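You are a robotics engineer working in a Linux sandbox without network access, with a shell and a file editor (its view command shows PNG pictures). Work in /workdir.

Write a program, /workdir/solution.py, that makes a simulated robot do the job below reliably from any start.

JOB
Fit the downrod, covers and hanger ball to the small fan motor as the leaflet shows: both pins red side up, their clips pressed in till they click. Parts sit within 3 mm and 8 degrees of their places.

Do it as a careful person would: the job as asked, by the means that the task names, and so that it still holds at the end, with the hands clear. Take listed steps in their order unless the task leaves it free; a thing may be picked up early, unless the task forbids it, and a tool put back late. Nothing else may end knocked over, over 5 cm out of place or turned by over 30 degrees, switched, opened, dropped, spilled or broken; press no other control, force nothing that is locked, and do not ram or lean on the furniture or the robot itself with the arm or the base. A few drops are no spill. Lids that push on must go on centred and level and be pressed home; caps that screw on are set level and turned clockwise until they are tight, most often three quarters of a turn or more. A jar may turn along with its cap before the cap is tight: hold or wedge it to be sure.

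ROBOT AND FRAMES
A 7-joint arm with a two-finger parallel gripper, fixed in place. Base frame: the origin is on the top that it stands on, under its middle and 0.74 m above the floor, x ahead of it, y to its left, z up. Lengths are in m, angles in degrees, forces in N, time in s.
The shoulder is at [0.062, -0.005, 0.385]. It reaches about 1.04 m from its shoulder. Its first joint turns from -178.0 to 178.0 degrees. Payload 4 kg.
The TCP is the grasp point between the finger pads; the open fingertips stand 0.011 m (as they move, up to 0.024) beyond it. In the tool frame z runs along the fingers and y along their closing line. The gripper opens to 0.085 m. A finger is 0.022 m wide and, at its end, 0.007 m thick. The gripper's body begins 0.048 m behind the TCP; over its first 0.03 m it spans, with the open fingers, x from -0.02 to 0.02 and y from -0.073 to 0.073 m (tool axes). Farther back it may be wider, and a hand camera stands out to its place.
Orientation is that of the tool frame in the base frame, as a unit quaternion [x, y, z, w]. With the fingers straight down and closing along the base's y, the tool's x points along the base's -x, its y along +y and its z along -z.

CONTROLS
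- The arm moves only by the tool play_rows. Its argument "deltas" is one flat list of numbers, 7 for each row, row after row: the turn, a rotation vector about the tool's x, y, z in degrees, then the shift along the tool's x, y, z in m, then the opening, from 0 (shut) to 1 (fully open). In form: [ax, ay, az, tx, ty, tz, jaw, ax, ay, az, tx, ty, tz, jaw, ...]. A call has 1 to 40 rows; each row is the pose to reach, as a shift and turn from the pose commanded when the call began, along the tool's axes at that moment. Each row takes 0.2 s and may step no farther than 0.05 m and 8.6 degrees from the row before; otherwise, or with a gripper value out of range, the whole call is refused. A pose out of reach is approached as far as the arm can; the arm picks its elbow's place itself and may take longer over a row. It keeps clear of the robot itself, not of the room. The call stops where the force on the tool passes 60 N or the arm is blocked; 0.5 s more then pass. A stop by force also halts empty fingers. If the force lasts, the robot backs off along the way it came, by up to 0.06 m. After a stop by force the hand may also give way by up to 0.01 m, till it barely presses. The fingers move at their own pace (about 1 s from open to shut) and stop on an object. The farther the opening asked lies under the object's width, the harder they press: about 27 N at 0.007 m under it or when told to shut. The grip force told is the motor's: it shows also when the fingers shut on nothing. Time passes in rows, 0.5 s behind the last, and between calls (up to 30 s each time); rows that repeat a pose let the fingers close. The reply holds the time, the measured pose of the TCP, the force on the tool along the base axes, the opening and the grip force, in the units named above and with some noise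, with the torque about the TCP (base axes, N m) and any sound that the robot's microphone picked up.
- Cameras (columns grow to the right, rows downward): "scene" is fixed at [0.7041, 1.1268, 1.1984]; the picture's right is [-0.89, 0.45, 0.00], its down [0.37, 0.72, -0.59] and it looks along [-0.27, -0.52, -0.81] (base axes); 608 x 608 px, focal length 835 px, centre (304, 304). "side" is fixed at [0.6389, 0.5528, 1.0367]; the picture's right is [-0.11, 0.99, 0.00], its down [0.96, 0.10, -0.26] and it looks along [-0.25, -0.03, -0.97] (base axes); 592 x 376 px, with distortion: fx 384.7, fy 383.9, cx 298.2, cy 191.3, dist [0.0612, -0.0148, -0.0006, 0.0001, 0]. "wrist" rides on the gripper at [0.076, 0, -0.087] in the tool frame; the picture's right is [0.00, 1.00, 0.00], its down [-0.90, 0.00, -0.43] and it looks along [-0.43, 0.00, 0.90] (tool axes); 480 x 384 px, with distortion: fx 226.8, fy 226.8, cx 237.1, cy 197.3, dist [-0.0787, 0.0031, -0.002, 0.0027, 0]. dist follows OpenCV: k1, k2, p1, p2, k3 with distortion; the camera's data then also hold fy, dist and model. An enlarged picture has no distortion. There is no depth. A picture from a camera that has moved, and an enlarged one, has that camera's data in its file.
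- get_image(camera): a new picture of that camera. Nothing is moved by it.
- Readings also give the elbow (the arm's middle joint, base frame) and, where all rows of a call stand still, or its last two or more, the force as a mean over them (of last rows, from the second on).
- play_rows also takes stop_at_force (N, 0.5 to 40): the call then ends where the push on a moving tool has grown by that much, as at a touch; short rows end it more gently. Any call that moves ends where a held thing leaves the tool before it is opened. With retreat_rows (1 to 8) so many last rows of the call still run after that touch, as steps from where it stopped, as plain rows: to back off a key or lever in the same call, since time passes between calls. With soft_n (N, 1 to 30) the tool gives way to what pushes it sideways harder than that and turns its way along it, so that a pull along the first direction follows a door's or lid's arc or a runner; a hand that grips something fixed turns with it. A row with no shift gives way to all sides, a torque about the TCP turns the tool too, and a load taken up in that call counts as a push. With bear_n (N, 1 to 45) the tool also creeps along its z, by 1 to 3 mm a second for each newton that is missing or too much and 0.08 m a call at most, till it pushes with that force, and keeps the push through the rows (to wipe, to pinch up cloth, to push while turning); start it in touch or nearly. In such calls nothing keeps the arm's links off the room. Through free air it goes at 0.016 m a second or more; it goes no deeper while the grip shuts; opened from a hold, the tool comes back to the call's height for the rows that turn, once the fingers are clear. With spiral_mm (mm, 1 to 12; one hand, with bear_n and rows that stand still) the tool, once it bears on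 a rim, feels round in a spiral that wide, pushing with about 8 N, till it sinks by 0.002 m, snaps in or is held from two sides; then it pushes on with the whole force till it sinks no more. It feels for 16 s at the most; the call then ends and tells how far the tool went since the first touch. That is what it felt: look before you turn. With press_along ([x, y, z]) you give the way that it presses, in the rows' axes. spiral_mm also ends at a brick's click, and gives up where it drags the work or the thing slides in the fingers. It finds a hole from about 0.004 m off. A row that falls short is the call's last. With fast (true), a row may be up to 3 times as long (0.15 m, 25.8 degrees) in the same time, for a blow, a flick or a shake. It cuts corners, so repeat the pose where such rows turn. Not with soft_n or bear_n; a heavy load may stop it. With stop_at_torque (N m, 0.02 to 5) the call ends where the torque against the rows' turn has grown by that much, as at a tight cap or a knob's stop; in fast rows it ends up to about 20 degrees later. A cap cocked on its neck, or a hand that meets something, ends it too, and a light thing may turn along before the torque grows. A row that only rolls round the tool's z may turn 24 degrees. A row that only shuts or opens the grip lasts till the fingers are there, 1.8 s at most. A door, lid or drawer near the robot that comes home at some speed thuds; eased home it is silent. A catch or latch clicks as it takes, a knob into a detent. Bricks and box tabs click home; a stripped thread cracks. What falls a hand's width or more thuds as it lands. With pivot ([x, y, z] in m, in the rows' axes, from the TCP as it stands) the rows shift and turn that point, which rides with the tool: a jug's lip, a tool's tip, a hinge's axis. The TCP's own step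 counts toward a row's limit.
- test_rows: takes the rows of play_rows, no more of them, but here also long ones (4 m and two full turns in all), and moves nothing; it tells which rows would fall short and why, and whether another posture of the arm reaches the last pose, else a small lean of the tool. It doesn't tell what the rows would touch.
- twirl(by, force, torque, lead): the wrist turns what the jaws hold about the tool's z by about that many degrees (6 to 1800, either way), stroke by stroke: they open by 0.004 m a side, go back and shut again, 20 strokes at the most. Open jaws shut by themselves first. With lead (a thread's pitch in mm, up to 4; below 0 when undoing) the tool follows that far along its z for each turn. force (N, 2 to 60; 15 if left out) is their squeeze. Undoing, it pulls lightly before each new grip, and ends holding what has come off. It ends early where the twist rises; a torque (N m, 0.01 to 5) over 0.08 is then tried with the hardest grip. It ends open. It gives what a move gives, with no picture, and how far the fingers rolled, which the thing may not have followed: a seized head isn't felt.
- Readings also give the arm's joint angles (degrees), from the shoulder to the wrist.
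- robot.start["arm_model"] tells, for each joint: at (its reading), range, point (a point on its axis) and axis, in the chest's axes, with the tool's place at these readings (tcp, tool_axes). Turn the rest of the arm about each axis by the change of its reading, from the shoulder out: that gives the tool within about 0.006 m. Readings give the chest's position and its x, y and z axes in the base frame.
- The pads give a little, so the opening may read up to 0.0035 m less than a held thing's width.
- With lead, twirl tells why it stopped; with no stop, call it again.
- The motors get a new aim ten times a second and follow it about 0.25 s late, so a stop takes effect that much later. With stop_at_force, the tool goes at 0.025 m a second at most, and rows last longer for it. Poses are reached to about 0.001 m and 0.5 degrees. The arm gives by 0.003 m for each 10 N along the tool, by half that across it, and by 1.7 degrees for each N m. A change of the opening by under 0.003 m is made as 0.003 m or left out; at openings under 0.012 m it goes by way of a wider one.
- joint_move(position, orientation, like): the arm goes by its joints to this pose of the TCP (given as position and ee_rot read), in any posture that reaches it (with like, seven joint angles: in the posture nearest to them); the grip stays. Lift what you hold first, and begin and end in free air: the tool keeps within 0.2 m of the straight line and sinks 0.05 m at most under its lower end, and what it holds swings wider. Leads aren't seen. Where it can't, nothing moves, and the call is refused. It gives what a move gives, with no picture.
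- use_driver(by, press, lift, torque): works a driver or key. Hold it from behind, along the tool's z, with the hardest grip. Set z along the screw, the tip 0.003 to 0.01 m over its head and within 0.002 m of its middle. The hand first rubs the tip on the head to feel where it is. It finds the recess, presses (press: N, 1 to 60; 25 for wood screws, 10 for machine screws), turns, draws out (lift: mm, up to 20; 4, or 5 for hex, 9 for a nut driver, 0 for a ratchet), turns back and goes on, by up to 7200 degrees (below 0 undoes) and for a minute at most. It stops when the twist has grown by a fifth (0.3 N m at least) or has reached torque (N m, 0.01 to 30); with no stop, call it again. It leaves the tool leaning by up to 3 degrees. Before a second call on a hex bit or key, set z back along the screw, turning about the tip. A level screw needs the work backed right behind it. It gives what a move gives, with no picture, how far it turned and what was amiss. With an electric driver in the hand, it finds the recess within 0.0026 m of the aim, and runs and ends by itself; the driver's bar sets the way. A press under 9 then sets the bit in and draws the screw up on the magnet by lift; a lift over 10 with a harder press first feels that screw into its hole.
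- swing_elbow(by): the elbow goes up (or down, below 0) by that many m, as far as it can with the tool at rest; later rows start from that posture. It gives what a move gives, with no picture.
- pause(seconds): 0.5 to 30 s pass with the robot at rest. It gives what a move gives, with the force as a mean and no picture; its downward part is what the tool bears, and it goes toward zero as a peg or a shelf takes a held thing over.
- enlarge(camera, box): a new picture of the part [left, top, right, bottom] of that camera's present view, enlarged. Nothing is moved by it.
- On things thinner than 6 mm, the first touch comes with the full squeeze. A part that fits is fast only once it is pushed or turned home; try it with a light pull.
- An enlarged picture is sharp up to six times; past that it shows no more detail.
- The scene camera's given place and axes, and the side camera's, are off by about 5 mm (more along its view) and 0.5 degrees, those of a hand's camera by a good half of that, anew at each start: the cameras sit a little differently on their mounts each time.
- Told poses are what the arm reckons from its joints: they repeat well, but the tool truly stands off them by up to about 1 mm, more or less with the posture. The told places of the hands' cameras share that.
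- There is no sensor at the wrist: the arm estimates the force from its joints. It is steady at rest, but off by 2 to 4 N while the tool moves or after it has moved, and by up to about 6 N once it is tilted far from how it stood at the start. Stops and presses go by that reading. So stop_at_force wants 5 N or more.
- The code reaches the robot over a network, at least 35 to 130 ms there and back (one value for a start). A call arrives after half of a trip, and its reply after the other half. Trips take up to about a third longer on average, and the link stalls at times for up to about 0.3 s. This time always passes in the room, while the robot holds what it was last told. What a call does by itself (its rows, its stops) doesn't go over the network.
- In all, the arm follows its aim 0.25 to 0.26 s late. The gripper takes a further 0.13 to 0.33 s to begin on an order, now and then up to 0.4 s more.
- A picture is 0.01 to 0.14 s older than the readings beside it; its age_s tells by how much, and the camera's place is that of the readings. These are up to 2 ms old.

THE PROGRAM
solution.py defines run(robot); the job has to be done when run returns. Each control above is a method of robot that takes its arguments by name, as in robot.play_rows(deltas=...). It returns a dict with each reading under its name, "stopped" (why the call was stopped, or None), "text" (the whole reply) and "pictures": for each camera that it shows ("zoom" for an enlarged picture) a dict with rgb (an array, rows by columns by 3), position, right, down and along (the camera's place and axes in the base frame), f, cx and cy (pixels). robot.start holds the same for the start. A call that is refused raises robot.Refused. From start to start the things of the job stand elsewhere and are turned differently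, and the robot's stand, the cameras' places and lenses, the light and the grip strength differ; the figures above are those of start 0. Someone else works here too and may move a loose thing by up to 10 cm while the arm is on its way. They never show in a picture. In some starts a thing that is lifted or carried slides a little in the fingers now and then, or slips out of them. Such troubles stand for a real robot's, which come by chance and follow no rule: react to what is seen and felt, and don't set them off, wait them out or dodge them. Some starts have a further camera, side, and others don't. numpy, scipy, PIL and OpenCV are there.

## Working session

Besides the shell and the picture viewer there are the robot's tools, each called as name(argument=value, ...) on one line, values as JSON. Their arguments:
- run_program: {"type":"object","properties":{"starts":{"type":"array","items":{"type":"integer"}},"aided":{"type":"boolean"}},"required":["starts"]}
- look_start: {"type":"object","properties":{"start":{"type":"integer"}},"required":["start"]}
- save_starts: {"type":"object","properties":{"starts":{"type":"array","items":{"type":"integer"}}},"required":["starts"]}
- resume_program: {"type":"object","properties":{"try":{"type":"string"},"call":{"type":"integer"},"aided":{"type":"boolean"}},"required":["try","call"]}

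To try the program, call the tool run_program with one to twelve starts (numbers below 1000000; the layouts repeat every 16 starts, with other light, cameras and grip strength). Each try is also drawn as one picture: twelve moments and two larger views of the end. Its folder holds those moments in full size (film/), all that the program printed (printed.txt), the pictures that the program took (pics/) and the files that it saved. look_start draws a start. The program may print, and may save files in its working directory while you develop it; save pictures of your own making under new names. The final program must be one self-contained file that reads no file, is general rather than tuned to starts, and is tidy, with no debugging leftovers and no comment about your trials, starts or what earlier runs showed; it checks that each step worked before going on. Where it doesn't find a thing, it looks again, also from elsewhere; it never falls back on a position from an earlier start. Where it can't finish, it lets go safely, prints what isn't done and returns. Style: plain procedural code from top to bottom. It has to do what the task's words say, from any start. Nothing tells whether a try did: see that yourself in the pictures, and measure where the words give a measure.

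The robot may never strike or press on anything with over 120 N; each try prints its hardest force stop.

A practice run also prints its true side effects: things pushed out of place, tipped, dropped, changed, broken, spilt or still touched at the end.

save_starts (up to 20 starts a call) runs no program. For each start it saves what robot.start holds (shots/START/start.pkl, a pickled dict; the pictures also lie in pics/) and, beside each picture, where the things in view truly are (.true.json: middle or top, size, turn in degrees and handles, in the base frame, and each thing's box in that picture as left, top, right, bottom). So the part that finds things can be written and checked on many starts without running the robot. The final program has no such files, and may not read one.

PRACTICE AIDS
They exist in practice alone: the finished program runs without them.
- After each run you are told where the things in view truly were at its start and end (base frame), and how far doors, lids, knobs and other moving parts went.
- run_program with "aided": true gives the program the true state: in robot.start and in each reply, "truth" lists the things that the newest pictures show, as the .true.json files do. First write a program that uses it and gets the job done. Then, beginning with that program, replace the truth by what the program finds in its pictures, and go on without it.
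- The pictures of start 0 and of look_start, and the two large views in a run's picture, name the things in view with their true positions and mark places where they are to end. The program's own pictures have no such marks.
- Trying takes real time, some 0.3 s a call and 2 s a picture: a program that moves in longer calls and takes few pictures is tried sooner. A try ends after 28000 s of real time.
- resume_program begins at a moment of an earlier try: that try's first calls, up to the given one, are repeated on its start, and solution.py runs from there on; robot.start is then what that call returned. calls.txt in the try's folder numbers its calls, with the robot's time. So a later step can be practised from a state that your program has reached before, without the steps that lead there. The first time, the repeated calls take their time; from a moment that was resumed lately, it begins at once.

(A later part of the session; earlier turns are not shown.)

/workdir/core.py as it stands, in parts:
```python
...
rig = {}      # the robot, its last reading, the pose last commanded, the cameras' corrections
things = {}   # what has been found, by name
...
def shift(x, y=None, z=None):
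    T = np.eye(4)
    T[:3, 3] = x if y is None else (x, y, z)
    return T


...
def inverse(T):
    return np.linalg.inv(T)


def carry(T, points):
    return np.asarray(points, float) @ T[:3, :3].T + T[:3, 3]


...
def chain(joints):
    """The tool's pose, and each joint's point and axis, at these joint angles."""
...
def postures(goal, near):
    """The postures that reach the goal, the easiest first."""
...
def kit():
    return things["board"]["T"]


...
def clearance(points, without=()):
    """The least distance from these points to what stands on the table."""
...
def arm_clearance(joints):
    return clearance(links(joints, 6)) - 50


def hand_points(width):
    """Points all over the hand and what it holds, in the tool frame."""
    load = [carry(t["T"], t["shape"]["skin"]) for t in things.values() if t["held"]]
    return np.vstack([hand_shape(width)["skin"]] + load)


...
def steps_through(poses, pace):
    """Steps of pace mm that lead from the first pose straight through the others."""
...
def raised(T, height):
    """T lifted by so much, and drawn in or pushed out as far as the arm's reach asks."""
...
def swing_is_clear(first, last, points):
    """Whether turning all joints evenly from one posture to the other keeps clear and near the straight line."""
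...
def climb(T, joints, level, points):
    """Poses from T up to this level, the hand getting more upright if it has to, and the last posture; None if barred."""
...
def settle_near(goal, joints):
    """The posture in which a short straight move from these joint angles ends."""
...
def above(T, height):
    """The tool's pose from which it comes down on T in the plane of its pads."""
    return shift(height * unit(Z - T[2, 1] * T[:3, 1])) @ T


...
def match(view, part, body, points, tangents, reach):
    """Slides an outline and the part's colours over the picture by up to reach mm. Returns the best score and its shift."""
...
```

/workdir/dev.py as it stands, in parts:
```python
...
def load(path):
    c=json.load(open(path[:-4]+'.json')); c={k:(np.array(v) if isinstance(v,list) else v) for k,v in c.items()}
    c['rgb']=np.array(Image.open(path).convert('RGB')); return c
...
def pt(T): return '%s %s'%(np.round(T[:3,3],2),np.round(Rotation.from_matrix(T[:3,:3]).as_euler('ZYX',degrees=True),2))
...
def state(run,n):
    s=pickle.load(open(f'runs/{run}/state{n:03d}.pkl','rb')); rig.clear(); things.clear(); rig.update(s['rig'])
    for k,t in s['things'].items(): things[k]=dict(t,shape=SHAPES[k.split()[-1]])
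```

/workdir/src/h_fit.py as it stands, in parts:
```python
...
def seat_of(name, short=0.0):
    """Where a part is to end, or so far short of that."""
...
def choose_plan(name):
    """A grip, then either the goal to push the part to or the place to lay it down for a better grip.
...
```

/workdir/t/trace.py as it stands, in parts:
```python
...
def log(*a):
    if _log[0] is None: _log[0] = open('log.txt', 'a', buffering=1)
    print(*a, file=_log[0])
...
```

```bash
cd /workdir && sed -n '60,100p' dev.py && cat > t/j1.py <<'EOF'
from dev import *
import pickle
run='027_start203'
state(run,203)
d=pickle.load(open(f'runs/{run}/view119.pkl','rb')); e=pickle.load(open(f'runs/{run}/view121.pkl','rb'))
for k,(T,h) in d['things'].items(): things[k]['T']=T if not h else seat_of(k); things[k]['held']=False
def P(p,eul):
    T=shift(p); T[:3,:3]=Rotation.from_euler('ZYX',eul,degrees=True).as_matrix(); return kit()@T
q=d['joints']; print(q)
for T in steps_through([d['tool'],P([-22.2,56.4,206],[92,31,-179.6]),P([-21.6,56.4,280.1],[91.9,30.9,-179.7])],15): q=settle_near(T,q)
print('start',q); goal=P([-61.4,3.4,280],[-178.6,24.8,-179.8]); print('postures',postures(goal,q)); print('after descent',e['joints'])
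pts=hand_points(4.8)
for end in [np.array([60,16,15,121,-43,33,-101.])]+postures(goal,q):
    print(end,swing_is_clear(q,end,pts))
    for x in np.linspace(q,end,11):
        T=chain(x)[0]; print('  ',pt(inverse(kit())@T),'%.1f'%clearance(carry(T,pts)),'%.0f'%arm_clearance(x))
EOF
python3 -m t.j1; grep -n "joint t" runs/027_start203/log.txt | sed -n '14,22p' | cut -c1-170
```

```text
        T0=[u['T'].copy() for u in unknowns]; last=[None]
        def res(x):
            if last[0] is None or np.any(last[0]!=x[:len(keys)]):
                par.update(zip(keys,x)); rebuild(par); last[0]=x[:len(keys)].copy()
            out=[(x[:len(keys)]-p00)/psig]
            for i,u in enumerate(unknowns):
                d=x[len(keys)+6*i:][:6]; u['T']=T0[i]@shift(d[:3])@turn(d[3:]); E=inverse(u['prior'])@u['T']; out.append(np.r_[E[:3,3],turn_vector(E)]/u['spread'])
            for (v,b),(P,T,t,n,c) in zip(pairs,obs):
                Q,U=edges_from(b['shape'],carry(inverse(placed(b,v)),eye_pose(v)[:3,3]))
                j=cKDTree(np.c_[Q,3*U]).query(np.c_[P,3*T])[1]
                Q=Q[j]+U[j]*np.sum((P-Q[j])*U[j],1)[:,None]
                r=np.sum((project(v,carry(placed(b,v),Q))-t)*n,1); s=0.4*reach
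                out.append(c*r/np.sqrt(1+(r/s)**2))
            return np.concatenate(out)
        x=np.r_[[par[k] for k in keys],np.zeros(6*len(unknowns))]
        for it in range(3):
            r=res(x); J=np.array([(res(x+0.004*e)-r)/0.004 for e in np.eye(len(x))]).T
            d=np.linalg.lstsq(J,-r,rcond=None)[0]
            x=min((x+a*d for a in (0,.1,.3,.6,1)),key=lambda y:np.sum(res(y)**2))
        res(x)
    print({k:round(float(v),2) for k,v in par.items()},np.array([support(v,b,others) for v,b in pairs]))

import types,glob
def truth_of(n):
    tr={}
    for f in sorted(glob.glob(f'shots/{n}/pics/*.true.json')):
        for t in json.load(open(f))['things']: tr[(t['name'],tuple(t['centre']))]=t
    return list(tr.values())
def true_things(tr):
    out={}
    rod=[t for t in tr if 'short' in t['name']][0]
    K=shift(rod['centre'][0]*1000,rod['centre'][1]*1000,0)@turn(Z,rod['yaw']-25)@shift(-175,-65,0)
    for n in ('motor','board','holders'): out[n]=estimate(K,[1,1,.4,.05,.05,.3],SHAPES[n])
    k=0
    for t in tr:
        n=t['name'].split()[-1].replace('downrod','rod'); T=shift(np.array(t['centre'])*1000)@turn(Z,t['yaw'])
        if n=='pin':
            k+=1; R=turn(Y,-t['tilt']) if t['tilt']<60 else turn(Y,-5)@turn(X,90)
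            out['pin %d'%k]=estimate(T@R@shift(16,0,0),[1]*6,SHAPES['pin'])
        elif n in ('rod','cover','ring','canopy','ball'):
            if t['tilt']>2: T=shift(T[:3,3])@turn(K[:3,0],t['tilt'])
[  86.2   42.4    1.4  112.8 -121.4  -36.2 -135.1]
start [  83.7    26.65   -7.29  107.03 -136.58  -54.75 -116.74]
postures [array([  47.19,   16.09,   -1.19,  120.48,  -34.81,   29.26, -108.32]), array([ 47.47,  16.08,  -0.99, 120.44, 145.15, -29.3 ,  71.62])]
after descent [ 48.6  27.6   0.4 126.4 -67.3  18.3 -73.5]
[  60.   16.   15.  121.  -43.   33. -101.] True
   [-21.6  56.4 280.1] [  91.9   30.9 -179.7] 33.6 36
   [ 14.85  15.81 294.29] [ 96.78  34.91 174.71] 24.9 41
   [ 44.8  -15.11 310.34] [103.24  38.87 171.17] 54.7 46
   [ 67.19 -36.01 324.83] [111.49  42.36 169.93] 88.3 51
   [ 81.02 -47.43 334.96] [121.54  44.86 170.96] 84.5 56
   [ 85.28 -50.59 338.9 ] [133.    45.84 173.79] 82.5 60
   [ 78.99 -47.04 335.96] [144.9   44.91 177.35] 83.9 64
   [ 61.3  -38.42 326.63] [ 156.12   42.02 -179.65] 89.4 68
   [ 31.72 -26.17 312.52] [ 165.85   37.44 -178.15] 54.7 72
   [ -9.77 -11.39 296.11] [ 173.88   31.6  -178.54] 26.6 76
   [-62.52   5.23 280.43] [-179.57   24.94  179.21] 37.7 80
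[  47.19   16.09   -1.19  120.48  -34.81   29.26 -108.32] True
   [-21.6  56.4 280.1] [  91.9   30.9 -179.7] 33.6 36
   [ 15.71  15.21 295.15] [ 96.51  34.92 174.34] 25.8 44
   [ 46.75 -15.61 312.02] [102.63  38.86 170.31] 57.4 51
   [ 70.3  -35.82 327.34] [110.5   42.38 168.49] 90.6 58
   [ 85.19 -46.1  338.28] [120.22  45.   168.98] 87.0 64
   [ 90.27 -47.89 342.86] [131.53  46.21 171.47] 84.9 71
   [ 84.42 -43.1  340.22] [143.6   45.55 175.08] 85.3 76
   [ 66.7 -33.8 330.7] [155.28  42.85 178.54] 90.0 82
   [ 36.48 -21.94 315.75] [ 165.64   38.25 -179.19] 59.2 87
   [ -6.4   -9.16 297.81] [ 174.3    32.09 -178.63] 27.9 91
   [-61.4   3.4 280. ] [-178.6   24.8 -179.8] 36.5 95
[ 47.47  16.08  -0.99 120.44 145.15 -29.3   71.62] False
   [-21.6  56.4 280.1] [  91.9   30.9 -179.7] 33.6 36
   [ 33.24 -40.57 349.34] [ 138.27   45.54 -156.22] 96.1 44
   [ 91.99 -89.26 428.88] [-169.17   36.22 -118.92] 151.9 51
   [145.69 -91.07 496.83] [-138.98    6.64 -100.22] 225.5 58
   [185.54 -57.4  536.05] [-121.07  -30.08  -93.62] 256.0 64
   [203.95  -6.06 538.13] [-99.87 -68.77 -98.36] 255.3 70
   [195.84  43.6  504.83] [ 58.26 -70.04 118.86] 232.6 76
   [159.98  75.34 446.75] [ 81.58 -32.25 114.95] 197.4 82
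   [ 99.61  79.4  379.65] [102.6    1.91 125.32] 133.7 87
   [ 22.3   53.75 319.88] [136.23  24.9  148.71] 66.8 91
   [-61.4   3.4 280. ] [-178.6   24.8 -179.8] 36.5 95
```

```bash
cd /workdir && cat > t/j2.py <<'EOF'
import re,sys,glob,pickle,numpy as np
rows=[]
for f in sorted(glob.glob('runs/02[67]_*/log.txt')):
    run=f.split('/')[1]; q=None; t=None; pend=None
    for l in open(f):
        m=re.match(r'\s+view (\d+)',l)
        if m: pend=int(m[1]); continue
        m=re.match(r' #\d+ (joint|play_|pause).* t ([\d.]+) ',l)
        if not m: continue
        if m[1]=='joint':
            q2=np.array(re.findall(r'\[([^\]]*)\]',l)[-1].split(),float)
            if q is not None and pend is None and prev=='joint': rows.append((np.abs(q2-q).max(),float(m[2])-t,np.abs(q2-q).astype(int).tolist()))
            q=q2
        prev=m[1]; t=float(m[2]); pend=None
for r in sorted(rows)[::max(1,len(rows)//45)]: print('%.0f %.1f'%r[:2],r[2])
EOF
python3 -m t.j2; sed -n '/def hand_shape/,/^def [a-z]*_shape/p' src/b_shapes.py; grep -n "" runs/027_start203/calls.txt | sed -n '264,270p' | cut -c1-300
```

```text
35 2.4 [2, 5, 4, 1, 35, 34, 25]
49 3.3 [6, 7, 14, 11, 49, 46, 1]
50 3.2 [24, 12, 0, 6, 50, 40, 0]
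50 3.3 [8, 7, 13, 10, 50, 43, 5]
51 3.5 [5, 7, 13, 12, 51, 44, 2]
53 3.5 [5, 6, 13, 12, 53, 44, 4]
55 3.5 [8, 6, 11, 11, 55, 44, 4]
58 3.7 [3, 2, 8, 2, 58, 51, 30]
59 3.9 [1, 1, 8, 1, 59, 50, 32]
63 4.0 [34, 15, 4, 3, 63, 48, 2]
64 3.9 [10, 9, 3, 16, 36, 64, 39]
65 4.2 [24, 3, 14, 2, 20, 31, 65]
66 4.1 [23, 16, 29, 39, 66, 63, 21]
67 4.1 [16, 15, 45, 4, 20, 15, 67]
67 4.1 [2, 19, 10, 36, 64, 67, 30]
67 4.5 [5, 5, 1, 15, 31, 0, 67]
69 4.3 [1, 5, 8, 10, 69, 39, 25]
71 4.3 [2, 5, 11, 13, 71, 41, 23]
71 4.3 [34, 13, 6, 5, 70, 71, 8]
72 4.3 [2, 5, 10, 14, 72, 45, 21]
76 4.7 [11, 11, 1, 13, 76, 59, 74]
77 4.6 [25, 18, 0, 52, 57, 77, 10]
77 4.6 [0, 6, 11, 13, 77, 26, 14]
80 4.8 [24, 19, 1, 49, 69, 80, 6]
89 5.3 [50, 3, 38, 0, 25, 1, 89]
91 5.1 [3, 2, 3, 1, 91, 51, 3]
92 5.7 [51, 3, 38, 1, 22, 2, 92]
97 5.7 [52, 3, 39, 1, 16, 2, 97]
100 5.5 [52, 3, 39, 1, 14, 2, 100]
def hand_shape(width):
    width = round(2 * width) / 2
    if ("hand", width) not in rig:
        half, tip = width / 2, fingertip(width)
        blocks = [(-20, 20, -42, 42, -85, -48), (-39, 39, -39, 39, -190, -82), (-60, -37, -15, 15, -120, -79),
                  (62, 98, -14, 14, -116, -80), (39, 62, -8, 8, -128, -100), (39, 77, -46, 46, -180, -135)]
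        for s in (-1, 1):
            blocks += [(-11, 11, s * half, s * (half + 6.6), tip - 37.5, tip),
                       (-7, 7, s * (half + 6), s * (half + 13.3), tip - 44, tip - 5.5),
                       (-13, 13, s * (half + 2), s * (half + 31), tip - 56, tip - 43)]
            for k in (0.2, 0.5, 0.8):
                inner, outer, z = np.array([half + 4, half + 33, tip - 54]) * (1 - k) + k * np.array([7, 57 + 0.4 * half, -66])
                blocks += [(-19.5, 19.5, s * inner, s * (inner + 20), z - 9, z + 5), (-11, 11, s * inner, s * outer, z - 9, z + 5)]
        shape = block_shape(blocks, pitch=9.0)
        tips = [stroke([(-x, half + y, tip - z), (x, half + y, tip - z)], 2) for x, y, z in ((11, 6.6, 0), (7, 13.3, 5.5))]
        rig["hand", width] = dict(shape, skin=np.vstack([shape["skin"], both_sides(np.vstack(tips))[:, :3]]))
    return rig["hand", width]


def fingers_shape(width):
264:264 352.2 s get_image
265:265 352.2 s get_image
266:266 354.3 s play_rows
267:267 360.2 s joint_move
268:268 361.7 s play_rows
269:269 362.9 s pause
270:270 363.0 s enlarge
```

```bash
cd /workdir && cat > t/j3.py <<'EOF'
from dev import *
import pickle,core
run='027_start203'
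state(run,871)
for k,t in things.items(): print(k,pt(inverse(kit())@t['T']))
way,goal,_=choose_plan('upper pin'); rig['width']=24
G=above(things['upper pin']['T']@way['T'],45); print(pt(inverse(kit())@G))
pts=hand_points(24); ends=postures(G,rig['joints']); print(rig['joints'],ends)
print('clear',clearance(carry(G,pts)))
for level in (0,*range(130,431,30)):
    up=climb(rig['aim'],rig['joints'],level,pts); dn=[climb(G,e,level,pts) for e in ends]
    print(level,up and up[1],[d and d[1] for d in dn],[up and d and swing_is_clear(up[1],d[1],pts) for d in dn])
for h in (0,20,40,80,120,200): 
    T=raised(G,h); print(h,pt(inverse(kit())@T),clearance(carry(T,pts)),settle_near(T,ends[0]))
EOF
python3 -m t.j3
```

```text
motor [2.32 5.8  0.  ] [ 1.06 -0.   -0.  ]
board [ 0. -0.  0.] [ 0.  0. -0.]
holders [ 0. -0.  0.] [ 0.  0. -0.]
lower clip [-17.81   5.47  96.73] [ 4.82  0.06 -0.65]
upper clip [-17.99 -17.52  90.95] [-47.92 -39.26 -37.63]
cover [ 0.83  5.54 83.25] [-0.66  1.58 -0.29]
rod [ 1.85  5.99 90.82] [-0.7   0.29  0.25]
ball [  1.06   5.65 194.91] [1.27 0.18 0.08]
lower pin [ 18.98   5.29 107.14] [ 1.39  1.23 -0.66]
canopy [  3.81   6.4  155.84] [-0.62  0.87  0.41]
ring [  2.9    4.81 146.45] [-0.23  2.05  0.3 ]
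upper pin [ -19.03 -152.21   16.27] [89.36 -5.82 -2.23]
[ -21.64 -143.23   87.  ] [ 89.36  -5.82 177.77]
[57.  24.2 -3.8 98.3 -6.1 47.9 34.7] [array([ 44.66,  56.02,  -1.64,  79.87,  -6.03,  46.7 , 137.93]), array([ 56.34,  56.93,  19.76,  80.46, 150.81, -50.72, -25.59]), array([  29.06,   60.97,  -32.  ,   79.13, -151.16,  -50.39,  -67.04])]
clear 5.210907484309651
0 [57.  24.2 -3.8 98.3 -6.1 47.9 34.7] [array([ 44.66,  56.02,  -1.64,  79.87,  -6.03,  46.7 , 137.93]), array([ 56.34,  56.93,  19.76,  80.46, 150.81, -50.72, -25.59]), array([  29.06,   60.97,  -32.  ,   79.13, -151.16,  -50.39,  -67.04])] [False, False, False]
130 [57.  24.2 -3.8 98.3 -6.1 47.9 34.7] [None, None, None] [None, None, None]
160 [57.  24.2 -3.8 98.3 -6.1 47.9 34.7] [None, None, None] [None, None, None]
190 [57.  24.2 -3.8 98.3 -6.1 47.9 34.7] [None, None, None] [None, None, None]
220 [57.  24.2 -3.8 98.3 -6.1 47.9 34.7] [None, None, None] [None, None, None]
250 [57.  24.2 -3.8 98.3 -6.1 47.9 34.7] [None, None, None] [None, None, None]
280 [57.  24.2 -3.8 98.3 -6.1 47.9 34.7] [None, None, None] [None, None, None]
310 [56.98 23.24 -3.76 97.15 -6.15 49.97 34.4 ] [None, None, None] [None, None, None]
340 [57.06 21.32 -3.62 93.98 -5.95 55.04 33.82] [None, None, None] [None, None, None]
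370 [57.16 19.73 -3.48 90.43 -5.78 60.15 33.27] [None, None, None] [None, None, None]
400 [57.24 18.49 -3.37 86.49 -5.63 65.3  32.72] [None, None, None] [None, None, None]
430 [57.33 17.61 -3.27 82.14 -5.51 70.51 32.18] [None, None, None] [None, None, None]
0 [ -21.64 -143.23   87.  ] [ 89.36  -5.82 177.77] 5.210907484309651 [ 44.66  56.02  -1.64  79.87  -6.03  46.7  137.93]
20 [ -21.64 -143.23  107.  ] [ 89.36  -5.82 177.77] 3.3317122394484997 [ 44.7   54.06  -1.57  79.7   -5.95  48.82 137.67]
40 [ -21.64 -143.23  127.  ] [ 89.36  -5.82 177.77] 9.92076287377366 [ 44.74  52.18  -1.51  79.35  -5.87  51.04 137.41]
80 [ -21.64 -143.23  167.  ] [ 89.36  -5.82 177.77] 46.405353760644054 [ 44.82  48.67  -1.36  78.12  -5.72  55.76 136.89]
120 [ -21.63 -143.22  207.  ] [ 89.36  -5.82 177.77] 70.27289946273726 [ 44.9   45.53  -1.22  76.17  -5.59  60.84 136.36]
200 [ -21.63 -143.22  287.  ] [ 89.36  -5.82 177.77] 95.17880663695087 [ 45.03  40.51  -1.01  70.01  -5.36  71.95 135.26]
```

```bash
cd /workdir && ls runs | sed 's/_start.*//' | uniq -c | tr '\n' ' '; python3 -m t.press2 $(ls runs | grep "^026\|^025\|^019") | cut -c1-200
```

```text
      1 002       1 004       1 005       1 006       2 007       1 008       1 009       1 010       3 011      12 012       6 013       3 014      12 015      12 016      12 017      12 019       1 020       1 021       1 022       1 023       1 024      12 025      12 026      12 027 179 l lean 25 OK  0.9:2/0 0.6:6/2 0.4:8/2 0.3:8/2 -0.4:11/3*
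180 l lean 32 OK  0.7:2/0 0.5:4/1 -0.1:6/1 -0.5:8/2 -0.7:11/4 -1.4:10/5*
181 l lean 25 OK  -0.0:2/-1 -0.3:5/0 -0.5:6/0 -0.9:8/1 -1.9:9/2 -3.0:10/5*
181 u lean  1 OK  -0.3:4/0 -0.7:5/0 -0.9:7/0 -1.2:8/1 -3.4:6/1*
182 l lean 27 OK  1.4:2/-1 0.8:5/0 0.7:7/2 0.5:9/2 0.2:11/3 -0.0:14/4 -1.4:14/5*
182 u lean  0 OK  1.2:2/0 0.5:3/0 0.5:4/0 0.5:7/1 0.5:8/1 0.3:10/2 -0.7:12/2*
184 u lean  0 OK  0.4:4/1 -0.7:4/0*
185 l lean 32 OK  1.4:2/0 1.3:3/-0 1.1:5/1 0.4:6/1 0.4:8/2 0.0:10/3 -0.9:10/4 -2.0:11/3 -2.1:12/3 -3.0:13/4 -3.6:16/6 -3.6:17/7 -4.9:18/8*
185 u lean  1 OK  0.0:3/1 -0.1:5/1 -0.1:7/1 0.0:9/1 -0.3:10/1 -0.4:12/1 -1.1:12/2*
186 l lean 25 OK  0.6:2/1 0.4:5/0 0.2:6/1 0.2:8/1 -0.2:9/1 -0.8:12/3 -0.8:14/4 -1.7:13/7*
186 u lean  0 OK  2.8:0/-2 0.9:3/-1 0.9:6/-1 0.8:7/-1 -0.4:7/-1*
187 l lean 33 OK  1.8:3/0 1.5:5/1 1.0:6/1 -0.0:6/2*
188 l lean 32 OK  2.2:1/-2 1.8:2/-2 1.2:4/-3 1.2:5/-2 1.0:6/-1 -0.2:6/-2*
188 u lean  0 OK  1.4:-0/-1 0.1:2/0 -0.1:4/0 -0.8:6/-0*
189 l lean 25 NO  2.2:1/0 -0.1:4/0 -0.9:5/2 -1.3:5/3 -2.0:8/4 -3.3:9/5 -4.4:8/4 -4.3:3/2 -4.3:3/2
189 u lean  2 OK  3.4:0/1 2.1:-1/1 1.3:-1/2 0.5:1/2 0.4:3/1 0.3:5/1 0.1:6/1 -0.2:8/1 -1.1:10/1*
190 l lean 34 OK  3.9:-0/-1 2.6:1/-1 1.5:-0/-0 0.5:1/-1 0.2:4/1 -0.2:6/0 -0.6:6/0 -1.3:7/0*
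190 u lean  1 OK  1.9:-2/-0 1.2:-2/0 0.2:2/-0 0.2:5/0 -0.6:5/0*
191 l lean 32 OK  3.1:-1/-1 1.7:-1/-2 0.7:2/-1 0.2:5/-2 -0.0:5/1 -0.2:7/1 -1.4:9/3 -2.2:10/4 -2.4:10/4 -2.9:11/4 -3.3:12/4 -4.3:11/3*
191 u lean  1 NO  4.6:1/2 3.5:0/2 2.4:-1/1 1.5:-1/1 1.0:1/1 1.0:3/1 1.0:5/1 0.9:7/1 0.6:8/2 -0.2:11/4 -1.4:11/3 -2.3:12/6 -3.3:12/5 -3.6:14/5 -3.9:16/3 -3.9:16/2 -3.5:1/2 -3.5:1/2
192 l lean 32 OK  1.1:1/1 0.5:2/0 0.4:4/3 0.1:6/3 -0.3:7/3 -1.2:7/2 -1.7:7/3 -2.2:8/3 -3.3:9/4*
192 u lean  0 OK  0.3:2/1 0.1:3/0 0.1:5/1 -1.1:7/-1*
193 l lean 33 OK  0.7:1/1 0.5:4/2 0.1:4/3 -1.0:6/3*
193 u lean  2 OK  1.7:-1/1 -0.5:-0/-2 -1.4:2/-2 -1.6:4/-2 -2.5:4/-0*
194 l lean 33 OK  1.2:2/0 1.0:4/0 0.8:6/1 0.5:7/2 -0.9:6/4*
194 u lean  1 OK  2.6:2/-0 0.9:2/0 0.8:4/0 0.7:6/-0 0.6:8/1 0.5:9/1 -0.3:8/1*
195 l lean 25 OK  2.7:-1/-1 1.5:-0/-1 0.7:2/0 0.4:2/-1 0.2:5/-0 0.0:8/2 -0.5:10/2 -2.3:10/4 -3.2:12/5 -3.6:12/6 -4.6:13/6*
195 u lean  0 OK  -0.1:3/0 -0.5:5/-0 -0.5:6/1 -0.7:8/0 -0.9:10/0 -3.2:7/0*
196 l lean 32 OK  2.3:0/-2 0.6:2/-1 0.4:4/-0 0.2:6/0 -0.5:7/0 -1.0:9/2 -1.0:11/3 -1.4:13/4 -2.3:14/5 -3.2:16/7*
196 u lean  0 OK  1.1:2/-0 1.0:4/-0 0.9:6/0 -0.2:7/0*
197 l lean 32 OK  0.7:2/0 0.2:5/0 -0.1:7/1 -0.2:10/2 -0.6:11/3 -1.3:11/3 -2.8:13/4*
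197 u lean  1 OK  1.1:0/-1 -0.1:2/-1 -0.6:2/-0 -0.7:4/-1 -0.8:8/-1 -0.8:10/-2 -1.7:10/-1*
198 l lean 32 OK  2.0:-0/-1 0.4:2/1 0.2:5/0 0.2:7/1 -0.0:10/2 -0.8:11/4*
198 u lean  1 OK  2.5:-1/1 1.9:0/1 1.2:1/1 0.7:4/2 0.6:4/1 -0.4:6/2*
199 l lean 32 NO  0.6:2/0 0.1:4/1 -0.5:6/2 -1.3:6/3 -2.5:6/2 -3.3:7/3 -4.1:10/5 -4.2:11/6 -4.5:12/6
```

```bash
cd /workdir; ls; wc -l src/*.py
```

```text
__pycache__
build.sh
core.py
dev.py
e1.py
edit.py
lg.py
lib0.py
mont.py
ov.py
pics
resume.txt
runs
shots
sl.sh
solution.py
src
src_015
src_016
src_017
src_019
src_025
src_026
src_027
src_v1
src_v2
start0
stress.json
sv.py
t
tab.py
v
   105 src/a_head.py
   136 src/b_shapes.py
    88 src/b_shapes2.py
   283 src/c_vision.py
   395 src/d_arm.py
   262 src/e_plan.py
    93 src/f_kit.py
   245 src/g_find.py
   816 src/h_fit.py
  2423 total
```

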